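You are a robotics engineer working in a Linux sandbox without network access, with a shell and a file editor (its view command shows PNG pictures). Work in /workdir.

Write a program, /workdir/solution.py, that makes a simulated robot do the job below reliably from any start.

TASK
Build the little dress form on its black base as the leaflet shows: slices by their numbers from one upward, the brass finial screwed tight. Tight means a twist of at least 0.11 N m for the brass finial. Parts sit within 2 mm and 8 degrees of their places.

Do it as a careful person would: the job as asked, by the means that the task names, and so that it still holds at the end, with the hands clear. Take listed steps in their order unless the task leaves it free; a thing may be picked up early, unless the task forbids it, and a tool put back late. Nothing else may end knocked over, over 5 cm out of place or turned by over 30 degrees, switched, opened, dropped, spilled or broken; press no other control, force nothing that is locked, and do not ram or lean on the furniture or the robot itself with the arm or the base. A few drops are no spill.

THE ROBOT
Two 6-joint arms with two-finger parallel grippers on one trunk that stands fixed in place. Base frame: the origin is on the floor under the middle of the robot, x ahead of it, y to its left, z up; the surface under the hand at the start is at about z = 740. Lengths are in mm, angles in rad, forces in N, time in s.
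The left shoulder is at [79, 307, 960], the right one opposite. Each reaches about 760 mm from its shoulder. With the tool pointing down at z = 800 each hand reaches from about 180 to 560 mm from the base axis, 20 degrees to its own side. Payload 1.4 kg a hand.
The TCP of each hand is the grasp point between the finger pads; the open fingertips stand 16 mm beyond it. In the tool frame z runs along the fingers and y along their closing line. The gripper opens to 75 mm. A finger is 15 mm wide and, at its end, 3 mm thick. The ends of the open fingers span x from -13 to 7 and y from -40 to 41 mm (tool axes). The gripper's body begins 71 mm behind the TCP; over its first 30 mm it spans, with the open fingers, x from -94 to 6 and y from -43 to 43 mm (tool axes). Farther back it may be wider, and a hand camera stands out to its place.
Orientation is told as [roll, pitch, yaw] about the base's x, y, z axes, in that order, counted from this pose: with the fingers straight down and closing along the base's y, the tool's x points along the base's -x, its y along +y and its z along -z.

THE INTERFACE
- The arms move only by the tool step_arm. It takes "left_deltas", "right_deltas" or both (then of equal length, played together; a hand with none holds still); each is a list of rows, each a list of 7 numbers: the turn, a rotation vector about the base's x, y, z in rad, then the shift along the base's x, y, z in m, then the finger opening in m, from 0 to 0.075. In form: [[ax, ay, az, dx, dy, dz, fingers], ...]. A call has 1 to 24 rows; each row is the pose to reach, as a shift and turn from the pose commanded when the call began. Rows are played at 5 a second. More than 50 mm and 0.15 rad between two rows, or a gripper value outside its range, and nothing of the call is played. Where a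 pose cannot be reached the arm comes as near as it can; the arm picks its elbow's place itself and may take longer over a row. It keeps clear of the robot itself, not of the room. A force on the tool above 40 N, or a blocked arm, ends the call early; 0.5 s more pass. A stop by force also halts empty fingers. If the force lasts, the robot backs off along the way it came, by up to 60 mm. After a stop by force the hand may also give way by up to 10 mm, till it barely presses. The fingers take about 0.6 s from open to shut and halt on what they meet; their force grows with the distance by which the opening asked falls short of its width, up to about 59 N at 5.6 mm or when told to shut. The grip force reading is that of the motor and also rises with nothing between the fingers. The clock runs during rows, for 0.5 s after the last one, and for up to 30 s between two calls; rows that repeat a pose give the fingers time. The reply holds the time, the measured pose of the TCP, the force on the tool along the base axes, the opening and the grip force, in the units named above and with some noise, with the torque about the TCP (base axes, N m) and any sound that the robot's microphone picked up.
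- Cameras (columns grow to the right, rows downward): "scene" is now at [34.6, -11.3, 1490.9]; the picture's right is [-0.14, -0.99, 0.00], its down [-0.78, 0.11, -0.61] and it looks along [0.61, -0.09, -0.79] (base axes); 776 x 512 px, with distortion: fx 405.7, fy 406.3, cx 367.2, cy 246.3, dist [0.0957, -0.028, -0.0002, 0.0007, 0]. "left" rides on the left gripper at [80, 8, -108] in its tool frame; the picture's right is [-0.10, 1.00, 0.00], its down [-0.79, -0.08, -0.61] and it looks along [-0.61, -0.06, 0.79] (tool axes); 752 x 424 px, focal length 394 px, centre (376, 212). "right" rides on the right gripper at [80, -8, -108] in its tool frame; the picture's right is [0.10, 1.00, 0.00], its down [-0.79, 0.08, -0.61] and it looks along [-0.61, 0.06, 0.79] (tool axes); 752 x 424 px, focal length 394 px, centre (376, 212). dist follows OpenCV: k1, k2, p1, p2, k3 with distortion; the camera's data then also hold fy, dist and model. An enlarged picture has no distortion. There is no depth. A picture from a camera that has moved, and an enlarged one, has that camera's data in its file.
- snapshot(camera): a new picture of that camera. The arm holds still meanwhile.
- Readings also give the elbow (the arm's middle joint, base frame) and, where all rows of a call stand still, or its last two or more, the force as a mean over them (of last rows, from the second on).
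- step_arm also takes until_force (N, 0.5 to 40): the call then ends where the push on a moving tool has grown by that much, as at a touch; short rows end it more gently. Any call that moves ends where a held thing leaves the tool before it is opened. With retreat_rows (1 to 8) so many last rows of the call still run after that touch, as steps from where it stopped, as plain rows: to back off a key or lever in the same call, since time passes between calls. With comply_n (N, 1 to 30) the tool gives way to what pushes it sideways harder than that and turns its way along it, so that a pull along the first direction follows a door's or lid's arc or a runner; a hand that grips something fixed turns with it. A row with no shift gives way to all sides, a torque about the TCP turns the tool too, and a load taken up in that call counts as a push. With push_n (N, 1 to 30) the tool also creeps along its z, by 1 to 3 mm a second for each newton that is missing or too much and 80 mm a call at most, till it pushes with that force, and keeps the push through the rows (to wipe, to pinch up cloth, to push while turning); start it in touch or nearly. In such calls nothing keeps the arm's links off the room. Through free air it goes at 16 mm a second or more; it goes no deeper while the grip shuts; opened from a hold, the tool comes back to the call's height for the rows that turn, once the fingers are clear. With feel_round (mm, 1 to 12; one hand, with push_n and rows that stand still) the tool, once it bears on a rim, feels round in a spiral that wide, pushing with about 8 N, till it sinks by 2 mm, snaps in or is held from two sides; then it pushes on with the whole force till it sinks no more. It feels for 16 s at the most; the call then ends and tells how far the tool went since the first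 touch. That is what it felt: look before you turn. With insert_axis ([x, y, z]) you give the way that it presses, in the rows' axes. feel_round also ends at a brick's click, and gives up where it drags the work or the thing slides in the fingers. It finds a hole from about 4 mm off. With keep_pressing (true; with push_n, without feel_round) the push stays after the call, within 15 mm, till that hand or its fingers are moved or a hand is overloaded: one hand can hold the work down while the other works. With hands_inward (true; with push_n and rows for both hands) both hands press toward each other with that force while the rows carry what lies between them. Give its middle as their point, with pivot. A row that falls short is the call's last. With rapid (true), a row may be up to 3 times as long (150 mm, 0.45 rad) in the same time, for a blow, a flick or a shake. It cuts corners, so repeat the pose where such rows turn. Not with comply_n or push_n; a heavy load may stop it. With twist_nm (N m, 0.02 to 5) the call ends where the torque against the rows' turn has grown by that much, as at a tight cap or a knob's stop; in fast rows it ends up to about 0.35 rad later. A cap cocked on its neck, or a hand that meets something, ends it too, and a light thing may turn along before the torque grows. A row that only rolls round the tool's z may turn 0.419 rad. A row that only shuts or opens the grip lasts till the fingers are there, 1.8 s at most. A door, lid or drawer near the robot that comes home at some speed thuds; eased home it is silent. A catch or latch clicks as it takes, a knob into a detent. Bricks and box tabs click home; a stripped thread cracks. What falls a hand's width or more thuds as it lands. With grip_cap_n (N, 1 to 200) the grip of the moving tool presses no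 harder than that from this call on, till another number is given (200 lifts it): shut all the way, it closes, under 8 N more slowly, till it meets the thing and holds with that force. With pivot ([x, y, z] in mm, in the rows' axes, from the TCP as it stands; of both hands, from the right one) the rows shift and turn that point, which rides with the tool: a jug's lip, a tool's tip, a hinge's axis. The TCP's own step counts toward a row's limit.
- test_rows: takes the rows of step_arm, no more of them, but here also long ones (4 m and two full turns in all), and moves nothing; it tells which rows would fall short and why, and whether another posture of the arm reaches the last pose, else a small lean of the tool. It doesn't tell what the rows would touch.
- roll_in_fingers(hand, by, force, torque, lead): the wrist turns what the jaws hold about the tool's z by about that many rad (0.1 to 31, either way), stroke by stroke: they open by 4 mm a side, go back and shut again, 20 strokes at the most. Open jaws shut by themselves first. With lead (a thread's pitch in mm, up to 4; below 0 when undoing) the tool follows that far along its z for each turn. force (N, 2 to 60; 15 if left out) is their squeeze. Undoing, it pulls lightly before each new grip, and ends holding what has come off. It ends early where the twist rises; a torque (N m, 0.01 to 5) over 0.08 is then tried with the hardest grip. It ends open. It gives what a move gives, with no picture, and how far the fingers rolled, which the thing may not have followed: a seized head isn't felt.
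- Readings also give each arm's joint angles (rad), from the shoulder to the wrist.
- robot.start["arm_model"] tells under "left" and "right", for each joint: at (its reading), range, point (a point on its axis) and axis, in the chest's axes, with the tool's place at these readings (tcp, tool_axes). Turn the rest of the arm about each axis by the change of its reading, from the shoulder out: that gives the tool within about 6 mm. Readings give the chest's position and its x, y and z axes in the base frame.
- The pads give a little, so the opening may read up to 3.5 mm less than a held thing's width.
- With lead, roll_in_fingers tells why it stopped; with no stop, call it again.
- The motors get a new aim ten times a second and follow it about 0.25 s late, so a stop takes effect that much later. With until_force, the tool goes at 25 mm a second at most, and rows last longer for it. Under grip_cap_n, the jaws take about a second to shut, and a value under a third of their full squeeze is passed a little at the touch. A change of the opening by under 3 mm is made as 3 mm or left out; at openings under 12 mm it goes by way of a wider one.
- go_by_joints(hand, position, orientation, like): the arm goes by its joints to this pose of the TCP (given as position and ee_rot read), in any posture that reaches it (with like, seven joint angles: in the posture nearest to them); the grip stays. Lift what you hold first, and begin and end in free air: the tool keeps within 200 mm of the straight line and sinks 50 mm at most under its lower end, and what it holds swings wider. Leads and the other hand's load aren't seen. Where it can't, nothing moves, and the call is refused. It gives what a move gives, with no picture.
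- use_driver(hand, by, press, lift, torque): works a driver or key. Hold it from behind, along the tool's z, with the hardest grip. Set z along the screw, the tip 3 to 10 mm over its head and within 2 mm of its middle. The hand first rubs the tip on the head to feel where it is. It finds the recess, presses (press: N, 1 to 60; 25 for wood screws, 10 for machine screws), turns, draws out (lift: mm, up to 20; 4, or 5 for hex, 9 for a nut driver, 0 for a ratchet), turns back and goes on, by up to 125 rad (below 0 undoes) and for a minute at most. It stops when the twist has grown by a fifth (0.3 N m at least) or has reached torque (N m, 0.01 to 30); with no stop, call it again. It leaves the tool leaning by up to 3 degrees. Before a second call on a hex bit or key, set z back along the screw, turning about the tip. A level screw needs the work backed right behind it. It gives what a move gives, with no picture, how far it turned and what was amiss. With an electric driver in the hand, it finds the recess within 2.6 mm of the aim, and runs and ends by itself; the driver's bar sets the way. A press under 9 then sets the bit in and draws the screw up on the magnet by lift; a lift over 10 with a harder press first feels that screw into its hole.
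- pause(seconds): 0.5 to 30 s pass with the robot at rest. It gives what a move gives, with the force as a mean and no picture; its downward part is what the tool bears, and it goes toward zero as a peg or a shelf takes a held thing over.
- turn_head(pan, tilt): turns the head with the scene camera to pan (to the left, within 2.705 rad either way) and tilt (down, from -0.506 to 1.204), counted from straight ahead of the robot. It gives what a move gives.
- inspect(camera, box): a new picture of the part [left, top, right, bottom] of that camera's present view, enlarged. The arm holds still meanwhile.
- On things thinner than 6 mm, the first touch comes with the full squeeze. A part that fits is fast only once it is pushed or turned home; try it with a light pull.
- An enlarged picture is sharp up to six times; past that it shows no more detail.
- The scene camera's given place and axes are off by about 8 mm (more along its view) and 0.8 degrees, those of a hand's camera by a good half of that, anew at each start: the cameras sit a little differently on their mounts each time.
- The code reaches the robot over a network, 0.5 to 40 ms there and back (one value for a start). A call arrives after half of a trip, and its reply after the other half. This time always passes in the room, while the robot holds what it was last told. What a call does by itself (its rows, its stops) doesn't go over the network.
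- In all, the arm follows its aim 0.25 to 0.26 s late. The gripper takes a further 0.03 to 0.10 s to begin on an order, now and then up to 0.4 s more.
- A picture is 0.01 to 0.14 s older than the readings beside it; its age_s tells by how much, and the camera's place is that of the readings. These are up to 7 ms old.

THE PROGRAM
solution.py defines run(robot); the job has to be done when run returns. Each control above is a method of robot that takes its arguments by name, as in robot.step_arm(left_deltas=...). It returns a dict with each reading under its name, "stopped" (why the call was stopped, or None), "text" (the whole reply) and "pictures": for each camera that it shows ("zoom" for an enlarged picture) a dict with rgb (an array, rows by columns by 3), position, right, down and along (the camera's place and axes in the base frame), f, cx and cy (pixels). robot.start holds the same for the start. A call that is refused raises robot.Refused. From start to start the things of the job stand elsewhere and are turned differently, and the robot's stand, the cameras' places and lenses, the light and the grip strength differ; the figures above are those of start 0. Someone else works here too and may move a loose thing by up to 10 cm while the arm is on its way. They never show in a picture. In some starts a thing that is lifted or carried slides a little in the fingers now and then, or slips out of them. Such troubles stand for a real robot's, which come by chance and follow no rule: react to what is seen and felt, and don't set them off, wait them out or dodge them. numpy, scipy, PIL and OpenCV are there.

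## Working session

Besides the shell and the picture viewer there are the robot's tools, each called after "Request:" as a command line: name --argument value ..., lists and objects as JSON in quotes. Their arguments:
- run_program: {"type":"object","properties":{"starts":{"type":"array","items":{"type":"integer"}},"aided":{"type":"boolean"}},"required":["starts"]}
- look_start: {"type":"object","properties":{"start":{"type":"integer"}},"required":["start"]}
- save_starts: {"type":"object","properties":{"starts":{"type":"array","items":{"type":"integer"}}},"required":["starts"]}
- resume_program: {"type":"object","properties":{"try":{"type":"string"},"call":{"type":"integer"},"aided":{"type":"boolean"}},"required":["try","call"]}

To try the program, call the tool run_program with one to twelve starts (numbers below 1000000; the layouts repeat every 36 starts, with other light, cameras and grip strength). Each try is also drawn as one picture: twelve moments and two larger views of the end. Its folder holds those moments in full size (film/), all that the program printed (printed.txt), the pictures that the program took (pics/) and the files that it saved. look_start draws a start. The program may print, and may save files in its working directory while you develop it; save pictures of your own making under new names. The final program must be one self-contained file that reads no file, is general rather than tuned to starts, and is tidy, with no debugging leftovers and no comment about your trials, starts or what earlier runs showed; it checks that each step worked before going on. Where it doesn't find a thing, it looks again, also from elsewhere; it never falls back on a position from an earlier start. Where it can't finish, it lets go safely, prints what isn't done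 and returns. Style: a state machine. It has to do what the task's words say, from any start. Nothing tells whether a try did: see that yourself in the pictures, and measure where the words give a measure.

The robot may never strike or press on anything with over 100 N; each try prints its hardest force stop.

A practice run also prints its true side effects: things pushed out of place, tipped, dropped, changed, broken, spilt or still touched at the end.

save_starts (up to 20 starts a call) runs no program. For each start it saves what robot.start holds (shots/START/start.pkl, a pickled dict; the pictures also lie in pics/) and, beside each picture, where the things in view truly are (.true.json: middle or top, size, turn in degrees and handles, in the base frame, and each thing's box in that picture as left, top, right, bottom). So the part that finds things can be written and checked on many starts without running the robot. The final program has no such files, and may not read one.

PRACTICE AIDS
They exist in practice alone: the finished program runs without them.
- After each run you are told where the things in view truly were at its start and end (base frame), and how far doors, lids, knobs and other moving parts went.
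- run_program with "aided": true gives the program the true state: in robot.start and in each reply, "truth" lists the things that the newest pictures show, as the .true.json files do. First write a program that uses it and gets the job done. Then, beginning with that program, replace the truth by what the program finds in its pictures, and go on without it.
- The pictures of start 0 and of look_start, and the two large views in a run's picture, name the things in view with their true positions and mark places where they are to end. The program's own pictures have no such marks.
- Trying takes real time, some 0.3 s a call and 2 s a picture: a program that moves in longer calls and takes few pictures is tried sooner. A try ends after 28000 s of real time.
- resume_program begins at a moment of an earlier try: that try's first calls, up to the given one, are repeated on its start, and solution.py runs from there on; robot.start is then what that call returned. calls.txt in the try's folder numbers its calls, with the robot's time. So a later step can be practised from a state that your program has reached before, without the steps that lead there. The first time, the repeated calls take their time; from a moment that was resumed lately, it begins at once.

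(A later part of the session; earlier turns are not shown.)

```bash
cd /workdir; ls; ls runs; wc -l src/*.py exp/*.py
```

```text
__pycache__
arm.py
ba.py
build.py
dev.py
devtail.py
exp
fba.py
jlog.py
kerr.py
kfit.py
kin.py
ld.py
lg.sh
mont.py
ov.py
pics
rep.py
runs
shots
show.py
shp.py
solution.py
src
start0
t1.py
tmp
tplan.py
tr.py
vis.py
002_start0
003_start0
004_start0
004_start1
005_start1
005_start7
006_start0
007_start0
008_start0
009_start0
010_start0
011_start0
012_start0
012_start7
013_start0
014_start0
015_start0
016_start0
017_start0
  161 src/a_geometry.py
  159 src/b_shapes.py
  148 src/c_view.py
  250 src/d_arm.py
  285 src/e_plan.py
   49 src/f_gauge.py
  102 exp/common.py
    7 exp/e1.py
   18 exp/e2.py
   15 exp/e3.py
    6 exp/e4.py
 1200 total
```

```bash
cd /workdir; cat src/a_geometry.py src/b_shapes.py
```

```text
"""Build the dress form: survey the table, stack the parts in the leaflet's order, screw on the finial.

Lengths are in mm and angles in rad; a pose is a 4 x 4 matrix. A part's own frame has its origin at the
bottom of its axis, x along its long side and -y towards its front.
"""
import itertools
from dataclasses import dataclass

import cv2
import numpy as np
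from scipy import ndimage
from scipy.spatial import ConvexHull
from scipy.spatial.transform import Rotation

TABLE = 740.0
UP = np.array([0.0, 0.0, 1.0])


class Trouble(Exception):
    """A step did not work; the state machine decides what to do about it."""


# ---------------------------------------------------------------- geometry

def turn(axis, angle):
    """Poses that turn about the coordinate axis 0, 1 or 2."""
    angle = np.asarray(angle, float)
    T = np.zeros(angle.shape + (4, 4))
    i, j = (axis + 1) % 3, (axis + 2) % 3
    T[..., axis, axis] = T[..., 3, 3] = 1
    T[..., i, i] = T[..., j, j] = np.cos(angle)
    T[..., j, i] = np.sin(angle)
    T[..., i, j] = -T[..., j, i]
    return T


def shift(x=0.0, y=0.0, z=0.0):
    T = np.zeros(np.broadcast(x, y, z).shape + (4, 4)) + np.eye(4)
    T[..., 0, 3], T[..., 1, 3], T[..., 2, 3] = x, y, z
    return T


def pose(R, p):
    T = np.eye(4)
    T[:3, :3], T[:3, 3] = R, p
    return T


def inv(T):
    return np.linalg.inv(T)


def apply(T, points):
    return np.asarray(points, float) @ T[:3, :3].T + T[:3, 3]


def norm(v):
    return np.linalg.norm(v, axis=-1)


def unit(v):
    return v / (norm(v)[..., None] + 1e-12)


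def wrap(angle):
    return (angle + np.pi) % (2 * np.pi) - np.pi


def nudge(T, x):
    """T turned about its own origin by x[:3] and shifted by x[3:], both in the outer axes."""
    return pose(Rotation.from_rotvec(x[:3]).as_matrix() @ T[:3, :3], T[:3, 3] + x[3:])


def gap(T, origin):
    """The nudge that takes origin to T."""
    return np.r_[Rotation.from_matrix(T[:3, :3] @ origin[:3, :3].T).as_rotvec(), T[:3, 3] - origin[:3, 3]]


def heading(T):
    return np.arctan2(T[1, 0], T[0, 0])


def lean(T):
    return np.arccos(np.clip(T[2, 2], -1, 1))


def standing(x, y, yaw, z=TABLE):
    return shift(x, y, z) @ turn(2, yaw)


def weights(turns, shifts):
    """The information matrix of a pose that is known to these standard deviations."""
    return np.diag(1 / np.square(np.r_[np.broadcast_to(turns, 3), np.broadcast_to(shifts, 3)]))


# ---------------------------------------------------------------- kinematics

SIDE = {"right": 1, "left": -1}
LOW = np.array([-2.583, -1.535, 0.035, -1.535, 0.035, -2.059])
HIGH = np.array([3.019, 2.059, 3.054, 1.535, 3.106, 2.059])
DOWN = np.diag([-1.0, 1.0, -1.0, 1.0])
WRIST_TO_TCP = np.array([-44.0, 0.0, -166.34])
JOINT_AXES = (2, 1, 1, 1, 0, 2)


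def shoulder(hand):
    return np.array([60.0, -300.0 * SIDE[hand], 960.0])


def tool(yaw, pitch):
    """A tool orientation with level jaws; with pitch the fingers point ahead and the camera sinks."""
    return turn(2, yaw) @ turn(1, -np.asarray(pitch)) @ DOWN


def chain(hand, q):
    """The frames of the six joints and of the TCP."""
    s, half = SIDE[hand], np.pi / 2
    angles = (s * q[..., 0], q[..., 1], q[..., 2] - half, q[..., 3] - half, s * (half - q[..., 4]), -s * q[..., 5])
    links = (shoulder(hand), (20, 0, 0), (0, 0, 264), (245, 0, 60), (0, 0, -74), (0, 0, 0))
    frames = []
    for axis, angle, link in zip(JOINT_AXES, angles, links):
        step = turn(axis, angle)
        step[..., :3, 3] = link
        frames.append(frames[-1] @ step if frames else step)
    return frames + [frames[-1] @ shift(*WRIST_TO_TCP) @ DOWN]


def jacobian(hand, frames, point):
    """Turn and shift of a point that rides with the tool, for each joint."""
    s = SIDE[hand]
    axes = np.stack([f[..., :3, a] * sign for f, a, sign in zip(frames, JOINT_AXES, (s, 1, 1, 1, -s, -s))], -2)
    origins = np.stack([f[..., :3, 3] for f in frames[:6]], -2)
    return np.concatenate([axes, np.cross(axes, point[..., None, :] - origins)], -1).swapaxes(-1, -2)


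def joints(hand, T):
    """Joint angles for TCP poses, elbow up; NaN where a pose is out of reach."""
    s, upper, fore = SIDE[hand], 264.0, np.hypot(245, 60)
    W = (T @ DOWN)[..., :3, :3]
    wrist = T[..., :3, 3] - W @ WRIST_TO_TCP - shoulder(hand)
    azimuth = np.arctan2(wrist[..., 1], wrist[..., 0])
    M = turn(2, -azimuth)[..., :3, :3] @ W
    pitch = np.arctan2(M[..., 0, 2], M[..., 2, 2])
    r = norm(wrist[..., :2]) - 20 + 74 * np.sin(pitch)
    z = wrist[..., 2] + 74 * np.cos(pitch)
    d = np.hypot(r, z)
    cosine = np.where(d < upper + fore - 1, (upper ** 2 + d ** 2 - fore ** 2) / (2 * upper * d), np.nan)
    lift = np.arctan2(r, z) - np.arccos(np.clip(cosine, -1, 1))
    slope = np.arctan2(60, 245) - np.arctan2(z - upper * np.cos(lift), r - upper * np.sin(lift))
    return np.stack([s * azimuth, lift, slope - lift + np.pi / 2, pitch - slope + np.pi / 2,
                     np.pi / 2 + s * np.arcsin(np.clip(M[..., 1, 2], -1, 1)),
                     -s * np.arctan2(M[..., 1, 0], M[..., 1, 1])], -1)


def slack(q):
    """How far joint angles are from the ends of their ranges and from a stretched elbow."""
    low = np.maximum(LOW, [-9, -9, 0.42, -9, 0.2, -9])
    high = np.minimum(HIGH, [9, 9, 9, 9, 2.94, 9])
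    return np.nan_to_num(np.minimum(q - low, high - q).min(-1), nan=-9.0)


# ---------------------------------------------------------------- shapes of the parts and the fingers

SLICES = tuple(f"slice {n}" for n in range(1, 10))
ORDER = ("base", "foot", "stem", "hem") + SLICES + ("shoulder", "neck", "disc", "finial")
HEIGHT = dict(zip(ORDER, (19.0, 18.0, 34.0, 14.0) + (18.0,) * 11 + (8.3, 26.3)))
SEAT = dict(zip(ORDER, np.cumsum([0.0] + [HEIGHT[name] for name in ORDER[:-1]])))
PEG_HEIGHT = dict(zip(ORDER, (11.0, 10.0, 10.0) + (9.0,) * 11 + (16.0, 7.7, 0.0)))  # what stands above a part's top
KEYED = ORDER[:-3]  # the parts that carry a keyed peg
ROUND = ORDER[-2:]  # the parts that fit at any turn
LYING = shift(z=10.9) @ turn(1, np.pi / 2) @ shift(z=-9.0)  # the finial on its side, knob towards +x
BANDS = {"slice 3": 8.0, "slice 5": 9.6, "slice 8": 5.7}

# Sections of the torso, from the bottom of slice 1 to the top of slice 9: half length, back, front, bust.
TORSO = np.array([
    [43.05, 27.90, 26.12, 0.00], [43.54, 29.45, 26.61, 0.00], [43.28, 30.46, 26.61, 0.00],
    [40.45, 28.32, 25.80, 0.00], [33.38, 21.71, 22.42, 0.00], [31.82, 19.96, 21.43, 0.00],
    [34.93, 21.57, 23.30, 0.13], [37.92, 22.79, 27.16, 4.65], [39.83, 24.08, 25.58, 3.04],
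    [43.39, 21.48, 18.82, 0.11]])
BULGE = np.array([
    [0.10, 0.00, 0.00, 0.00], [-0.03, -0.05, 0.00, 0.00], [0.10, -0.10, 0.28, 0.00],
    [0.52, 0.51, 0.34, 0.00], [-0.75, 0.03, -0.04, 0.00], [-0.25, 0.00, 0.00, 0.00],
    [-0.03, 0.12, -0.22, -0.07], [-0.05, -0.09, 0.14, 0.23], [0.77, 0.71, 0.41, -0.63]])
SHOULDER = np.array([
    [3.0, 43.06, 20.47, 17.79], [7.5, 41.59, 18.90, 15.86], [13.0, 31.33, 16.93, 14.72], [18.0, 16.94, 15.10, 14.08]])
HEM = ((0, 1.5), (0.2, 0.75), (0.75, 0.2), (1.5, 0), (12, 0), (13, 0.27), (13.73, 1), (14, 2))  # height, inset
# Turned parts, each as convex pieces of (radius, height).
TURNED = {
    "base": [[(61.5, 0.0), (61.95, 7.6), (59.0, 9.0), (28.0, 18.6)]],
    "foot": [[(26.9, 0.0), (27.05, 11.0), (24.5, 14.0), (21.5, 16.2), (17.5, 17.7), (12.0, 18.05)]],
    "stem": [[(17.45, 0.0), (17.5, 12.0), (12.9, 16.0)], [(12.9, 16.0), (12.2, 21.0), (12.15, 27.0)],
             [(12.15, 27.0), (19.0, 31.0), (19.05, 34.1)]],
    "neck": [[(15.86, 0.0), (14.07, 18.0)], [(2.98, 18.0), (2.98, 32.5), (2.04, 34.0)]],
    "disc": [[(16.0, 0.0), (16.0, 8.26)]],
    "finial": [[(9.9, 0.0), (10.9, 1.0), (10.9, 13.1), (8.7, 15.6)],
               [(3.3, 17.5), (6.3, 20.4), (6.2, 23.35), (2.8, 26.3)]]}


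def oval(z, half, back, front, bust=0.0, power=2.3, count=72):
    angle = np.arange(count) * 2 * np.pi / count
    c, s = np.cos(angle), np.sin(angle)
    x, y = half * np.sign(c) * abs(c) ** (2 / power), np.sign(s) * abs(s) ** (2 / power)
    y = y * np.where(s > 0, back, front + bust * np.exp(-((abs(x) - 14.7) / 14.2) ** 2))
    return np.c_[x, y, np.full(count, z)]


def circle(radius, z):
    return oval(z, radius, radius, radius, power=2, count=int(np.clip(2 * radius + 12, 16, 96)))


def trapezoid(z, inset=0.0):
    front, back, depth = 7.02 - 0.69 * inset, 11.51 - 1.44 * inset, 6.0 - inset
    return np.array([[front, -depth, z], [back, depth, z], [-back, depth, z], [-front, -depth, z]])


def section(name, z):
    n, t = SLICES.index(name), z / HEIGHT[name]
    return oval(z, *(TORSO[n] * (1 - t) + TORSO[n + 1] * t + BULGE[n] * 4 * t * (1 - t)))


def solids(name):
    """A part as a list of convex pieces, each a stack of rings."""
    top, rise = HEIGHT[name], PEG_HEIGHT[name]
    if name in SLICES:
        pieces = [[section(name, z) for z in np.linspace(0, top, 4)]]
    elif name == "shoulder":
        pieces = [[oval(0, *TORSO[9])] + [oval(*row) for row in SHOULDER]]
    elif name == "hem":
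        pieces = [[oval(z, 45 - inset, 29 - inset, 29 - inset, power=2) for z, inset in HEM]]
    else:
        pieces = [[circle(piece[0][0], z) * [r / piece[0][0], r / piece[0][0], 1] for r, z in piece]
                  for piece in TURNED[name]]
    if name in KEYED:
        pieces.append([trapezoid(top), trapezoid(top + rise - 1.58), trapezoid(top + rise, 1.27)])
    return [np.array(piece) for piece in pieces]


def markings(name):
    """Rings that show on a part's surface, each with the way that it faces."""
    if name in BANDS:
        rings = [section(name, BANDS[name] + edge) for edge in (-1.6, 1.6)]
        return [(ring, unit(np.cross(np.roll(ring, -1, 0) - ring, UP))) for ring in rings]
    return {"disc": [(circle(3.35, 8.26), UP)], "finial": [(circle(3.25, 0.0), -UP)]}.get(name, [])


def planes(points):
    return np.unique(ConvexHull(points).equations.round(3), axis=0)


def hidden(points, eye, faces, skin):
    """Which points the convex body with these faces, shrunk by skin, hides from the eye."""
    depth = -(points @ faces[:, :3].T + faces[:, 3] + skin)
    rate = (eye - points) @ faces[:, :3].T
    t = depth / np.where(abs(rate) < 1e-9, 1e-9, rate)
    return np.maximum(np.where(rate < 0, t, 0).max(1), 0) < np.where(rate >= 0, t, 1).min(1)


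class Shape:
    """Points along the edges of a body, with the two faces that meet at each of them."""

    def __init__(self, pieces, marks=(), bodies=None, skin=0.4, spacing=1.5):
        self.skin, edges = skin, []
        for rings in pieces:
            after, up = np.roll(rings, -1, 1), np.broadcast_to(UP, rings[:1].shape)
            walls = unit(np.cross(after[1:] - rings[:-1], rings[1:] - after[:-1]))
            faces = np.concatenate([-up, walls, up])
            edges += [(rings, after, faces[:-1], faces[1:]), (rings[:-1], rings[1:], np.roll(walls, 1, 1), walls)]
        for ring, normal in marks:
            edges.append((ring, np.roll(ring, -1, 0)) + (np.broadcast_to(normal, ring.shape),) * 2)
        start, end, one, other = (np.concatenate([edge[i].reshape(-1, 3) for edge in edges]) for i in range(4))
        counts = np.maximum(1, np.round(norm(end - start) / spacing)).astype(int)
        edge = np.repeat(np.arange(len(counts)), counts)
        t = (np.concatenate([np.arange(n) for n in counts]) + 0.5) / counts[edge]
        self.points = start[edge] + (end - start)[edge] * t[:, None]
        self.tangent, self.length = unit(end - start)[edge], (norm(end - start) / counts)[edge]
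        self.one, self.other = one[edge], other[edge]
        self.sharp = ((one * other).sum(1) < 0.85)[edge] | (edge >= len(start) - sum(len(m[0]) for m in marks))
        self.usable = np.ones(len(edge), bool)
        self.bodies = [planes(rings[:, ::max(1, rings.shape[1] // 20)].reshape(-1, 3)) for rings in bodies or pieces]
        self.middle = (self.points.min(0) + self.points.max(0)) / 2
        self.radius = norm(self.points - self.middle).max()

    def seen(self, eye):
        """Indices of the points on outlines and creases that are in sight of the eye."""
        ray = eye - self.points
        a, b = (ray * self.one).sum(1), (ray * self.other).sum(1)
        index = np.nonzero(self.usable & ((a * b < 0) | (self.sharp & (a > 0) & (b > 0))))[0]
        for faces in self.bodies:
            index = index[~hidden(self.points[index], eye, faces, 0.4)]
        return index


def fingers(opening):
    """The two fingers in the tool frame."""
    sections = ((-45, -58.6, 7.0, 21.0, 2.65), (-11.5, -28.9, 6.8, 7.1, 0.6), (16, -6.4, 6.0, 2.85, 0.0))
    one = np.array([[[x0, inner, z], [x1, inner, z], [x1, outer, z], [x0, min(outer, inner + 3), z]]
                    for z, x0, x1, outer, inner in sections]) + [0, opening / 2, 0]
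    pair = [one, one[:, ::-1] * [1, -1, 1]]
    shape = Shape(pair, bodies=[finger[i:i + 2] for finger in pair for i in (0, 1)], skin=-0.8)
    shape.usable = (abs(shape.tangent[:, 2]) > 0.01) | (shape.points[:, 2] > 15)
    return shape


def stack(count):
    """The upper end of the first count parts put together, with its origin where the next part is to sit."""
    pieces, bodies, marks = [], [], []
    for index in range(max(count - 3, 0), count):
        name, down = ORDER[index], UP * (SEAT[ORDER[count]] - SEAT[ORDER[index]])
        own = [piece - down for piece in solids(name)[:-1 if name in KEYED and index < count - 1 else None]]
        bodies += own
        marks += [(ring - down, normal) for ring, normal in markings(name)]
        if pieces and ORDER[index - 1] in SLICES:
            own[0] = np.concatenate([pieces.pop(), own[0][1:]])
        pieces += own
    return Shape(pieces, marks, bodies)


SHAPE = {name: Shape(solids(name), markings(name)) for name in ORDER}
SOCKET = Shape(solids("neck")[:1], [(trapezoid(0.0, -0.3), -UP)], spacing=0.7)  # the neck from below
```

```bash
cd /workdir; cat exp/common.py exp/e4.py
```

```text
_SL={(87,56):1,(87,57):2,(86,57):3,(81,54):4,(67,44):5,(70,45):6,(76,53):7,(79,55):8,(87,52):9}
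_NM={'bun foot':'foot','turned stem':'stem','hem plate':'hem','shoulder piece':'shoulder','form neck':'neck','neck disc':'disc','brass finial':'finial','form base':'base'}
def tname(t): return 'slice %d'%_SL.get((int(t['size'][0]),int(t['size'][1])),0) if t['name']=='form slice' else _NM.get(t['name'])
def true_things(truth):
    out={}
    for t in truth:
        k=tname(t)
        y=np.radians(t['yaw']); X=standing(*t['centre'][:2],y,t['foot_top_z'][0])
        if k=='finial': X=X@turn(2,-np.pi/2)@shift(x=-4.2)@LYING
        out[k]=X@shift(y={'slice 7':-2.7,'slice 8':-2.7,'slice 9':-2.5}.get(k,0)*-1)
    return out
def tr(name): return [(t['centre'],t['yaw'],t.get('tilt')) for t in STATE['truth'] or [] if tname(t)==name]
SPREAD=inv(weights([.006,.006,.03],[1.5,1.5,.8]))
def sight(arm,shape,X,tag=''):
    f=arm.sight(shape,X,SPREAD); d=gap(f.pose,X)
    say('sight',arm.hand,tag,'q %.2f'%f.quality,np.degrees(d[:3]),d[3:])
    if f.quality<FOUND and tag in ORDER: raise Trouble('moved')
    return f.pose if f.quality>FOUND else X
def near(arm,name,X):
    v=arm.look(apply(X,SHAPE[name].middle),SHAPE[name].radius+3); f=v.find(SHAPE[name],X,weights([.008,.008,.02],1.5),5); d=gap(f.pose,X)
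    say('near',name,'q %.2f'%f.quality,np.degrees(d[:3]),d[3:]); return f.pose
def oth(arm): return next(a for a in ARMS if a is not arm)
def travel(room,arm,T): arm.follow(room.route(arm,arm.solve(T),oth(arm)))
def pick(room,arm,name,grip):
    arm.opening=grip.opening; X=room.loose[name]; G=grip.pose
    travel(room,arm,X@G@shift(z=-BACK_OFF)); Y=sight(arm,SHAPE[name],X,name)
    arm.glide(Y@G@shift(z=-28)); Y=sight(arm,SHAPE[name],X,name)
    arm.glide(shift(z=1)@Y@G,8,exact=True); Y=near(arm,name,Y); n=STATE['n']; say('settle',arm.settle(Y@G,1.2,tries=4),gap(Y@G,arm.pose)[3:],STATE['n']-n)
    H=inv(arm.pose)@Y; arm.jaws(0); say('width',arm.width); del room.loose[name]
    arm.glide(shift(z=35)@arm.pose); arm.load=name,H
    arm.follow_load(arm.look(apply(arm.held,SHAPE[name].middle),SHAPE[name].radius),True)
    d=gap(inv(H)@arm.load[1],np.eye(4)); say('inhand q %.2f'%FITS[-1]['q'],np.degrees(d[:3]),d[3:])
def put(room,arm,S):
    name,H=arm.load
    travel(room,arm,shift(z=35)@S@inv(H)); arm.glide(shift(z=6)@S@inv(H)); arm.glide(shift(z=-2)@S@inv(H),3,True,False); X=arm.held; say('put',gap(X,S))
    arm.jaws(arm.width+20); arm.load=None; arm.glide(shift(z=4)@arm.pose@shift(z=-30)); near(arm,name,X); arm.glide(arm.pose@shift(z=-45)); room.loose[name]=shift(*(X-S)[:2,3],0)@S
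def meas(g):
    n=len(FITS); e=g.measure(); F=FITS[n:]; f1,f2,f3=F[-3:]
    say(' m',*['%.0f'%(100*f['q']) for f in F],'r',*np.degrees(e[:3]).round(1),'t',*e[3:].round(1),'dv',*((g.arm.held-f1['pose'])[:3,3]-(f3['pose']-f2['pose'])[:3,3]).round(1)); return e
SC=np.array([18,18,15,1,1,.35])
def align(g,z,tol=.75,n=5):
    for i in range(n):
        e=np.array([0,0,0,0,0,z])-meas(g)
        if norm(e*SC)<tol+.08*i: break
        g.arm.settle(g.goal@shift(z=z),tol*.85,g.arm.load[1],SC,5)
def approach(room,arm,B):
    name,H=arm.load; k=ORDER.index(name); peg=PEG_HEIGHT[ORDER[k-1]]; S=stack(k); S.name='stack%d'%k; w=oth(arm)
    T=B@shift(z=peg+28)@inv(H); travel(room,arm,shift(*(-20*unit(T[:3,2]*[1,1,0])))@T)
    q=room.watch_post(w,arm,B@inv(H))
    if norm(q-w.q)>0: say('post',w.model(q)[:3,3]); w.follow(room.route(w,q,arm),True)
    side=sight(w,S,room.seat(name),'stack')
    arm.follow_load(arm.look(arm.held[:3,3],SHAPE[name].radius+8),True); L=sight(arm,S,room.seat(name),'stack')
    g=Gauge(arm,w,S,L,side,inv(room.seat(name))@B); arm.glide(g.goal@shift(z=peg+3.5)@inv(arm.load[1]),10,True); return g,peg
def place(room,arm,B):
    name=arm.load[0]; g,peg=approach(room,arm,B)
    for attempt in range(5):
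        align(g,peg+2.5); e=g.error
        arm.glide(shift(*(np.array([0,0,peg-5])-e[3:]))@arm.pose,3,True,False); e=meas(g)
        if e[5]<peg-2: break
        say('STUCK'); arm.glide(shift(z=peg+3-e[5])@arm.pose,3,True)
    else: raise Trouble('stuck')
    arm.glide(shift(z=-1-e[5])@arm.pose,3,True,False); meas(g)
    arm.jaws(arm.width+14); arm.load=None
    arm.glide(shift(z=6)@arm.pose@shift(z=-30)); room.built+=1; S=stack(room.built); S.name='stack%d'%room.built
    sight(arm,S,room.seat(ORDER[room.built]),'placed'); say('TRUE',tr(name))
def socket(room,a):
    w=oth(a); travel(room,w,shift(300,-300*SIDE[w.hand],980)@tool(.9*SIDE[w.hand],1.1)); a.follow(room.route(a,room.showing(a,w),w),True); v=w.look(a.held[:3,3],32)
    f=v.find(SOCKET,a.held,weights(.03,4),14,np.radians(np.arange(0,360,10))); d=heading(inv(a.held)@f.pose); say('socket q %.2f'%f.quality,np.degrees(d)); a.load='neck',a.load[1]@turn(2,d)
def make_room(room,a,Ts):
    w=oth(a); Q=a.solve(np.array([T@shift(z=-b) for T in Ts for b in (0,BACK_OFF)]))
    if room.clearance(w,w.q,np.array([[0,0,0,0.]]),w.opening,other=arm_balls(a,Q,75))[0]<40: park(room,w)
def relook(room,a,name): a.glide(shift(z=20)@a.pose@shift(z=-60)); a.look(); room.loose[name]=true_things(STATE['truth'])[name]; say('moved to',room.loose[name][:3,3])
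def fetch(room,arms,name):
    while True:
        m=room.plan(name,arms); a=m.arm
        say('=====',name,a.hand,np.degrees(heading(m.grip.pose@DOWN)).round(),np.degrees(lean(m.grip.pose@DOWN)).round(),m.final,'%.1f'%m.cost)
        make_room(room,a,[T@m.grip.pose for T in (room.loose[name],m.goal)])
        try: pick(room,a,name,m.grip)
        except Trouble as e:
            if str(e)!='moved': raise
            relook(room,a,name); continue
        if name=='neck': socket(room,a)
        if name=='neck' or m.final: m=room.plan(name,arms,a)
        if m.final: return m
        put(room,a,m.goal)
def do(room,arms,name): m=fetch(room,arms,name); place(room,m.arm,m.goal)
def dump(room,arms,tag): _pk.dump(([{k:v for k,v in a.__dict__.items() if k in ('mount','errors','doubt','command','opening','load','grit')} for a in arms],room.__dict__),open(f'st_{tag}.pkl','wb')); say('DUMP',tag)
ARMS=[]
def restore(robot,f,s=0):
    import pickle
    A,r=pickle.load(open(f,'rb')); rd=dict(robot.start); p=pickle.load(open(f'/workdir/shots/{s}/start.pkl','rb')); robot.start['pictures']=p['pictures']
    rd.update(robot.pause(seconds=.5)); arms=[Arm(robot,h,rd) for h in SIDE]; room=Room(); room.__dict__.update(r); ARMS[:]=arms
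    for a,d in zip(arms,A): a.__dict__.update(d)
    return room,arms
def park(room,a): travel(room,a,shift(260,-470*SIDE[a.hand],960)@tool(-.6*SIDE[a.hand],.1))
def setup(robot,b):
    rd=dict(robot.start); arms=[Arm(robot,h,rd) for h in SIDE]; room=Room(); room.base=standing(*b,-np.pi/2); ARMS[:]=arms
    for c in [robot.start['truth']]: room.loose.update(true_things(c))
    room.loose.pop('base',0); room.loose.pop(None,0)
    room.fixtures=np.array([[b[0]+260,b[1]+y,10,990] for y in range(-140,200,20)],float)
    room.spots=np.array([[b[0]+x,b[1]+y] for x in range(-120,200,30) for y in range(-400,480,30)],float)
    return room,arms
exec(open('/workdir/exp/common.py').read())
def run(robot):
    room,arms=restore(robot,'/workdir/runs/017_start0/st_slice9.pkl'); R,L=arms
    room.loose['finial']=true_things([dict(name='brass finial',centre=[414,-568],yaw=67,foot_top_z=[740])])['finial']
    for name in ORDER[13:16]: do(room,arms,name); dump(room,arms,name.replace(' ',''))
    m=fetch(room,arms,'finial'); g,peg=approach(room,m.arm,m.goal); align(g,peg+2.5,.6); STATE['g']=g; room.gauge=(g.top,g.side_top,g.twist); dump(room,arms,'over')
```

```bash
cd /workdir; cat src/c_view.py src/d_arm.py
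```

```text
# ---------------------------------------------------------------- finding shapes in a picture

FOUND = 0.4  # the least quality of a fit that is believed


@dataclass
class Fit:
    pose: np.ndarray
    quality: float  # the share of the expected outline that the picture shows
    information: np.ndarray
    length: float  # of the expected outline


class View:
    """An undistorted picture with its camera's pose; covers lists the (shape, pose) of what may hide things."""

    def __init__(self, picture, camera, covers=()):
        self.rgb, self.camera, self.covers = picture["rgb"], camera, list(covers)
        self.f, self.centre = picture["f"], np.array([picture["cx"], picture["cy"]]) - 0.5
        self.size = np.array(self.rgb.shape[1::-1])
        self.tones = cv2.GaussianBlur(np.sqrt(self.rgb.astype(np.float32) + 6) * 16, (0, 0), 1.0)
        self.fields = {}

    @property
    def eye(self):
        return self.camera[:3, 3]

    def project(self, points):
        local = (np.asarray(points, float) - self.eye) @ self.camera[:3, :3]
        return local[..., :2] / np.maximum(local[..., 2:], 1) * self.f + self.centre

    def ray(self, pixels):
        slope = (np.asarray(pixels, float) - self.centre) / self.f
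        return np.concatenate([slope, np.ones(slope.shape[:-1] + (1,))], -1) @ self.camera[:3, :3].T

    def scale(self, T):
        """Pixels for each mm at this pose."""
        return self.f / max(20.0, (T[:3, 3] - self.eye) @ self.camera[:3, 2])

    def inside(self, pixels, border=4):
        return ((pixels > border) & (pixels < self.size - 1 - border)).all(-1)

    @staticmethod
    def sample(image, pixels):
        pixels = pixels.astype(np.float32)
        return cv2.remap(image, pixels[..., 0], pixels[..., 1], cv2.INTER_LINEAR, borderMode=cv2.BORDER_REPLICATE)

    def outline(self, shape, T):
        """The edge points in sight: their places, pixels, normals in the picture and lengths."""
        index = shape.seen(apply(inv(T), self.eye))
        points = apply(T, shape.points[index])
        pixels = self.project(points)
        along = (self.project(points + 0.1 * shape.tangent[index] @ T[:3, :3].T) - pixels) * 10
        free = self.inside(pixels)
        for cover, at in self.covers:
            if cover is not shape:
                back = inv(at)
                for faces in cover.bodies:
                    free[free] = ~hidden(apply(back, points[free]), apply(back, self.eye), faces, cover.skin)
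        length = norm(along) / self.scale(T) * shape.length[index]
        return points[free], pixels[free], (unit(along)[:, ::-1] * [1, -1])[free], length[free]

    def field(self, step):
        """The direction of edges, as doubled angles, on a grid of step pixels."""
        if step not in self.fields:
            small = cv2.resize(self.tones, None, fx=1 / step, fy=1 / step, interpolation=cv2.INTER_AREA)
            gx, gy = cv2.Sobel(small, -1, 1, 0) / 8, cv2.Sobel(small, -1, 0, 1) / 8
            doubled = np.stack([(gx * gx - gy * gy).sum(2), 2 * (gx * gy).sum(2)], -1)
            self.fields[step] = cv2.GaussianBlur(doubled / (norm(doubled)[..., None] + 30), (0, 0), 0.9)
        return self.fields[step]

    def slide(self, shape, T, reach, grain=0.8):
        """The best shift of a shape across the picture within reach: its score and the shifted pose."""
        scale = self.scale(T)
        step = max(1, round(scale * grain))
        field, span = self.field(step), int(reach * scale / step) + 1
        _, pixels, normal, length = self.outline(shape, T)
        if len(pixels) < 10:
            return -1.0, T
        cells = np.minimum(np.round((pixels + 0.5) / step - 0.5).astype(int), np.array(field.shape[1::-1]) - 1)
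        low, high = cells.min(0), cells.max(0) + 1
        pattern = np.zeros((high[1] - low[1], high[0] - low[0], 2), np.float32)
        doubled = np.c_[normal[:, 0] ** 2 - normal[:, 1] ** 2, 2 * normal[:, 0] * normal[:, 1]]
        np.add.at(pattern, (cells[:, 1] - low[1], cells[:, 0] - low[0]), doubled * length[:, None])
        area = np.pad(field, ((span, span), (span, span), (0, 0)))[low[1]:high[1] + 2 * span, low[0]:high[0] + 2 * span]
        _, score, _, at = cv2.minMaxLoc(cv2.matchTemplate(area, pattern, cv2.TM_CCORR))
        return score / length.sum(), shift(*self.camera[:3, :2] @ ((np.array(at) - span) * step / scale)) @ T

    def edges(self, shape, T, reach):
        """For each outline point: how a nudge moves it, its distance to the picture's edge, its weight and length."""
        points, pixels, normal, length = self.outline(shape, T)
        if len(points) < 10:
            return None
        scale = self.scale(T)
        width = max(reach * scale, 1.5)
        offsets = np.arange(-int(1.5 * width) - 3, int(1.5 * width) + 4)
        across = pixels[:, None] + normal[:, None] * offsets[:, None]
        along = normal[:, None, ::-1] * [1, -1] * min(2.0, 0.4 * scale)
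        profile = sum(self.sample(self.tones, across + along * k) for k in (-1, 0, 1)) / 3
        slope = norm(profile[:, 2:] - profile[:, :-2]) / 2
        a, b, c, offsets = slope[:, :-2], slope[:, 1:-1], slope[:, 2:], offsets[2:-2]
        score = np.where((b >= a) & (b > c), b / (b + 8) * np.exp(-0.5 * (offsets / width) ** 2), 0)
        best = np.arange(len(score)), score.argmax(1)
        a, b, c = a[best], b[best], c[best]
        distance = (offsets[best[1]] + np.clip(0.5 * (a - c) / np.minimum(a - 2 * b + c, -1e-6), -0.5, 0.5)) / scale
        local = (points - self.eye) @ self.camera[:3, :3]
        rate = np.c_[normal, -(normal * local[:, :2]).sum(1) / local[:, 2]] * (self.f / local[:, 2:] / scale)
        rate = rate @ self.camera[:3, :3].T
        weight = length * (score[best] > 0) * b * b / (b * b + 16)
        return np.c_[np.cross(points - T[:3, 3], rate), rate], distance, weight, length

    def fit(self, shape, T, prior, trust, reaches=(2, 1.2, 0.8, 0.5, 0.35, 0.35)):
        """Pull the shape from pose T onto the picture's edges; trust is the information in the prior pose."""
        finest = 0.5 / self.scale(T)
        for reach in reaches:
            edges = self.edges(shape, T, reach)
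            if edges is None:
                return Fit(T, 0.0, np.zeros((6, 6)), 0.0)
            rate, distance, weight, length = edges
            spread, pull, x = max(0.4 * reach, finest), trust @ gap(prior, T), np.zeros(6)
            for _ in range(4):
                weighted = rate.T * (weight / (1 + ((distance - rate @ x) / spread) ** 2) ** 2 / spread ** 2 / 8)
                x = np.linalg.solve(weighted @ rate + trust, weighted @ distance + pull)
            T = nudge(T, x)
        met = abs(distance - rate @ x) < max(0.3, 1.5 * finest)
        return Fit(T, float((weight * met).sum() / length.sum()), weighted @ rate, float(length.sum()))

    def scatter(self, fit):
        """The covariance of a fit's place; sizes tell little about distance, so it is wide along the line of sight."""
        ray = fit.pose[:3, 3] - self.eye
        own = inv(fit.information / 4 + weights(0.015, 50))[3:, 3:]
        return own + np.outer(ray, ray) * 0.015 ** 2 + np.eye(3) * (0.05 / max(fit.quality, 0.01) ** 2) ** 2

    def find(self, shape, prior, trust, reach, yaws=(0.0,)):
        """Search for the shape within reach of the prior pose, also along the line of sight and turned by yaws."""
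        sight = unit(prior[:3, 3] - self.eye)
        spread = np.sqrt(sight @ inv(trust)[3:, 3:] @ sight)
        step = 0.035 * norm(prior[:3, 3] - self.eye)
        count = int(min(2 * spread, reach) / step + 0.5)
        starts = [self.slide(shape, shift(*sight * step * k) @ prior @ turn(2, yaw), reach)
                  for k in range(-count, count + 1) for yaw in yaws]
        starts = [T for _, T in sorted(starts, key=lambda start: -start[0])[:3]]
        fits = [self.fit(shape, T, prior if len(yaws) == 1 else pose(T[:3, :3], prior[:3, 3]), trust) for T in starts]
        if reach < 10:
            fits.append(self.fit(shape, prior, prior, trust, (1, 0.7, 0.5, 0.35, 0.35)))
        return max(fits, key=lambda fit: fit.quality)


# ---------------------------------------------------------------- one arm: friction, calibration, camera

FRICTION = np.array([[-7, 0, -22, -25, -14, -12], [6, 0, 15, 22, 14, 12]]) / 1000  # lead that moves a joint down, up
JUMPINESS = np.array([0.5, 0.6, 1.0, 1.6, 1.2, 1.4]) / 1000
SUBSETS = np.array(list(itertools.product((0, 1), repeat=6)), float)
MODEL_SPREAD = np.r_[0.02, 0.04, 0.04, 0.045, 0.03, 0.03, 3e-5, 4e-5, 1.5e-4, 1.5e-4, [0.01] * 3, [10.0] * 3]


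def camera_pose(picture):
    return pose(np.array([picture["right"], picture["down"], picture["along"]]).T, picture["position"])


def zoom_box(picture, camera, point, radius):
    """The part of a camera's picture that holds a ball, in the picture's own proportions."""
    size = np.array(picture["rgb"].shape[1::-1])
    local = apply(inv(camera), point)
    slope = local[:2] / max(local[2], 20.0)
    square = slope @ slope
    k1, k2 = picture.get("dist", (0, 0))[:2]
    pixel = slope * (1 + k1 * square + k2 * square ** 2) * picture["f"] + [picture["cx"], picture["cy"]]
    half = size / 2 * np.clip(2 * picture["f"] * radius / max(local[2], 20.0) / size[1], 1 / 6, 0.99)
    pixel = np.clip(pixel, half, size - half)
    return [int(v) for v in (*(pixel - half), *(pixel + half))]


class Arm:
    """Moves in joint space, leads each joint by its friction and learns how its readings differ from the truth."""

    def __init__(self, robot, hand, readings):
        self.robot, self.hand, self.readings = robot, hand, readings
        self.lens = robot.start["pictures"][hand]
        self.mount = inv(self.read) @ camera_pose(self.lens)
        self.errors, self.doubt = np.zeros(16), np.diag(MODEL_SPREAD ** 2)
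        self.command, self.opening = self.q, 75.0
        self.grit, self.stuck = np.ones((2, 6)), np.zeros((2, 6))  # friction as learnt; leads that moved nothing
        self.load = None  # the name of the held part and its pose in the tool frame

    @property
    def read(self):
        roll, pitch, yaw = self.readings[self.hand + "_ee_rot"]
        return shift(*self.readings[self.hand + "_position"]) @ turn(2, yaw) @ turn(1, pitch) @ turn(0, roll) @ DOWN

    @property
    def q(self):
        q = joints(self.hand, self.read)
        return np.delete(self.readings[self.hand + "_joint angles"], 2) if np.isnan(q).any() else q

    @property
    def pose(self):
        return self.model(self.q)

    @property
    def held(self):
        return self.pose @ self.load[1]

    @property
    def width(self):
        return self.readings[self.hand + "_opening"]

    def bend(self, q, errors):
        """What each joint's true angle exceeds its reading by: an offset and the sag under the hand's weight."""
        frames = chain(self.hand, q)
        lever = jacobian(self.hand, frames, frames[5][..., :3, 3] - 60 * frames[5][..., :3, 2])[..., 5, :]
        return errors[:6] + np.r_[0, errors[6:10], 0] * lever

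    def stand(self, errors):
        at = shift(*shoulder(self.hand))
        return nudge(at, errors[10:]) @ inv(at)

    def frames(self, q, errors=None):
        errors = self.errors if errors is None else errors
        stand = self.stand(errors)
        return [stand @ frame for frame in chain(self.hand, q + self.bend(q, errors))]

    def model(self, q, errors=None):
        return self.frames(q, errors)[-1]

    def solve(self, T):
        q = joints(self.hand, inv(self.stand(self.errors)) @ T)
        return q - self.bend(q - self.bend(q, self.errors), self.errors)

    def sensitivity(self, T):
        """How the seen pose of a thing at T changes with each error of the model."""
        q = self.q
        local = inv(self.model(q)) @ T
        return np.array([gap(self.model(q, self.errors + step) @ local, T) / step.sum()
                         for step in np.diag(MODEL_SPREAD / 50)]).T

    def learn(self, fit, expected, spread):
        """Correct the model by a thing that was expected at a pose with this covariance; returns its pose anew."""
        local, shared = inv(self.pose) @ fit.pose, self.doubt @ self.sensitivity(expected).T
        trust = inv(spread)
        self.errors = self.errors - shared @ trust @ gap(fit.pose, expected)
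        self.doubt = self.doubt - shared @ (trust - trust @ inv(trust + fit.information / 4) @ trust) @ shared.T
        self.doubt += np.diag(MODEL_SPREAD / 100) ** 2
        return self.pose @ local

    def call(self, control, **arguments):
        reply = getattr(self.robot, control)(**arguments)
        self.readings.update(reply)
        return reply

    def jump(self, q):
        """Go by joints; this also tells the program anew which pose the arm is commanded to."""
        T = chain(self.hand, q)[-1]
        angles = Rotation.from_matrix((T @ DOWN)[:3, :3]).as_euler("xyz")
        self.call("go_by_joints", hand=self.hand, position=T[:3, 3].tolist(), orientation=angles.tolist(),
                  like=np.insert(q, 2, 0).tolist())
        self.command = q

    def rows(self, commands):
        origin = chain(self.hand, self.command)[-1]
        return [(np.r_[gap(T, origin), self.opening] / [1, 1, 1, 1000, 1000, 1000, 1000]).tolist()
                for T in chain(self.hand, np.array(commands))[-1]]

    def play(self, commands, hold=0):
        """Send joint commands as rows, cut to the length that a row may have."""
        steps, last = [], self.command
        for q in np.clip(commands, LOW + 0.004, HIGH - 0.004):
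            change = gap(chain(self.hand, q)[-1], chain(self.hand, last)[-1])
            count = int(max(norm(change[:3]) / 0.125, norm(change[3:]) / 42, abs(q - last).max() / 0.14)) + 1
            steps += list(np.linspace(last, q, count + 1)[1:])
            last = q
        steps += [last] * hold
        for first in range(0, len(steps), 24):
            batch = steps[first:first + 24]
            reply = self.call("step_arm", **{self.hand + "_deltas": self.rows(batch)})
            self.command = batch[-1]
            if reply["stopped"] or "out of reach" in reply["text"]:
                self.jump(self.q)
                raise Trouble(f"the {self.hand} arm was stopped: {reply['stopped'] or 'a pose was out of reach'}")

    def friction(self, q):
        """The leads at which each joint stops going down and going up; the shoulder's grow with the weight on it."""
        reach = norm(chain(self.hand, q)[5][:2, 3] - shoulder(self.hand)[:2])
        return self.grit * (FRICTION + np.outer([-0.002 - 6.5e-5 * reach, 0.008 + 3.5e-5 * reach], np.eye(6)[1]))

    def arrive(self, commands, goal, free=True):
        """Play commands, let the joints creep in, then slacken them so that none slips on; free if nothing is touched."""
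        before, edges = self.q, self.friction(goal)
        self.play(list(commands) + [commands[-1]] * 2 + [goal + edges.mean(0)])
        lead, moved = commands[-1] - self.q, self.q - before
        pushed = np.array([lead < edges[0] / 2, lead > edges[1] / 2])
        self.stuck = np.where(pushed, lead, np.where(abs(moved) > 0.003, 0, self.stuck))
        if free:
            slid = pushed & (abs(moved) > 0.004)
            self.grit = np.clip(self.grit * np.where(slid, 0.8 + 0.2 * lead / edges, 1), 0.6, 2.2)

    def follow(self, path, exact=False, free=True):
        """Move through joint waypoints."""
        anchor, lead, commands = self.q, self.command - self.q, []
        for q in path:
            moves = abs(q - anchor) > 0.0015
            down, up = self.friction(q)
            lead = np.where(moves, np.where(q > anchor, up, down), lead)
            anchor = np.where(moves, q, anchor)
            commands.append(anchor + lead)
        self.stuck = np.zeros((2, 6))
        if exact:
            self.arrive(commands, anchor, free)
        else:
            self.play(commands)

    def line(self, T, step=15.0):
        """Joint waypoints along the straight way to pose T."""
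        start = self.pose
        change = gap(T, start)
        count = int(max(norm(change[3:]) / step, norm(change[:3]) / (step / 200))) + 1
        path = self.solve(np.array([nudge(start, change * k / count) for k in range(1, count + 1)]))
        if np.isnan(path).any() or (path < LOW).any() or (path > HIGH).any():
            raise Trouble(f"the {self.hand} arm cannot go straight there")
        return path

    def correct(self, change, point, scale):
        """Nudge the tool about a point with those joints that do so most surely; scale weighs the six errors."""
        q = self.q
        J = jacobian(self.hand, chain(self.hand, q), point) * scale[:, None]
        options = J * SUBSETS[:, None, :]
        moves = np.linalg.solve(options.swapaxes(1, 2) @ options + 1e-3 * np.eye(6),
                                ((change * scale) @ options)[..., None])[..., 0]
        edges = self.friction(q)
        edge, stuck = (np.where(moves > 0, pair[1], pair[0]) for pair in (edges, self.stuck))
        lead = np.sign(moves) * np.maximum(abs(0.9 * edge + moves), abs(stuck + 0.5 * moves) + 0.001)
        likely = (moves + 0.7 * (lead - 0.9 * edge - moves)) * SUBSETS
        noise = (JUMPINESS * SUBSETS) ** 2 + (0.1 * moves) ** 2
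        best = (norm(likely @ J.T - change * scale) ** 2 + noise @ (J ** 2).sum(0))[1:].argmin() + 1
        self.arrive([q + np.where(SUBSETS[best] > 0, lead[best], edges.mean(0))], q + likely[best])

    def settle(self, T, within, offset=np.eye(4), scale=(30, 30, 25, 1, 1, 1), tries=8):
        """Bring the frame at offset from the TCP to pose T as the joints read it; returns the weighted error."""
        for tried in range(tries + 1):
            now = self.pose @ offset
            change = gap(T, now)
            if norm(change * scale) < within * (1 + 0.06 * tried) or tried == tries:
                return norm(change * scale)
            self.correct(change, now[:3, 3], np.array(scale, float))

    def glide(self, T, step=15.0, exact=False, free=True):
        self.follow(self.line(T, step), exact, free)

    def jaws(self, opening):
        self.opening = float(opening)
        self.play([self.command], hold=1)

    def look(self, point=None, radius=60.0):
        """A picture of the hand's camera, enlarged about a ball if one is given."""
        camera = self.pose @ self.mount
        if point is None:
            picture = self.robot.snapshot(camera=self.hand)["pictures"][self.hand]
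        else:
            box = zoom_box(self.lens, camera, point, radius)
            picture = self.robot.inspect(camera=self.hand, box=box)["pictures"]["zoom"]
        covers = [(fingers(self.width), self.pose)]
        if self.load:
            covers.append((SHAPE[self.load[0]], self.held))
        return View(picture, camera, covers)

    def sight(self, shape, T, spread, yaws=(0.0,)):
        """Look for a shape whose pose T is known to this covariance and learn from it; its fit, if it is there."""
        J = self.sensitivity(T)
        spread = spread + J @ self.doubt @ J.T
        reach = np.clip(3 * np.sqrt(np.diag(spread)[3:].max()), 6, 40)
        view = self.look(apply(T, shape.middle), shape.radius + reach)
        fit = view.find(shape, T, inv(spread), reach, yaws)
        if fit.quality > FOUND:
            fit.pose = self.learn(fit, T, spread)
        return fit

    def follow_load(self, view, loose=False):
        """Find the held part anew in a picture of this hand's camera; loose if it may have shifted a good deal."""
        name, shape = self.load[0], SHAPE[self.load[0]]
        if self.width < 5:
            raise Trouble(f"the {name} has left the fingers")
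        fit = view.fit(shape, self.held, self.held, weights(0.01, 0.5), (0.8, 0.5, 0.35, 0.35))
        if loose or fit.quality < 0.55:
            fit = max(fit, view.find(shape, self.held, weights(0.06, 2.5), 6), key=lambda one: one.quality)
        if fit.quality < FOUND:
            raise Trouble(f"the {name} is not where it was gripped")
        self.load = name, inv(self.pose) @ fit.pose
        view.covers[-1] = shape, fit.pose

    def find_fingers(self):
        """Learn where the camera sits on the hand from where it sees the fingers."""
        view = self.look(self.pose[:3, 3], 55)
        fit = view.find(view.covers[0][0], self.pose, weights(0.004, 5), 16)
        if fit.quality > 0.5:
            self.mount = inv(fit.pose) @ view.camera
        return fit.quality > 0.5
```

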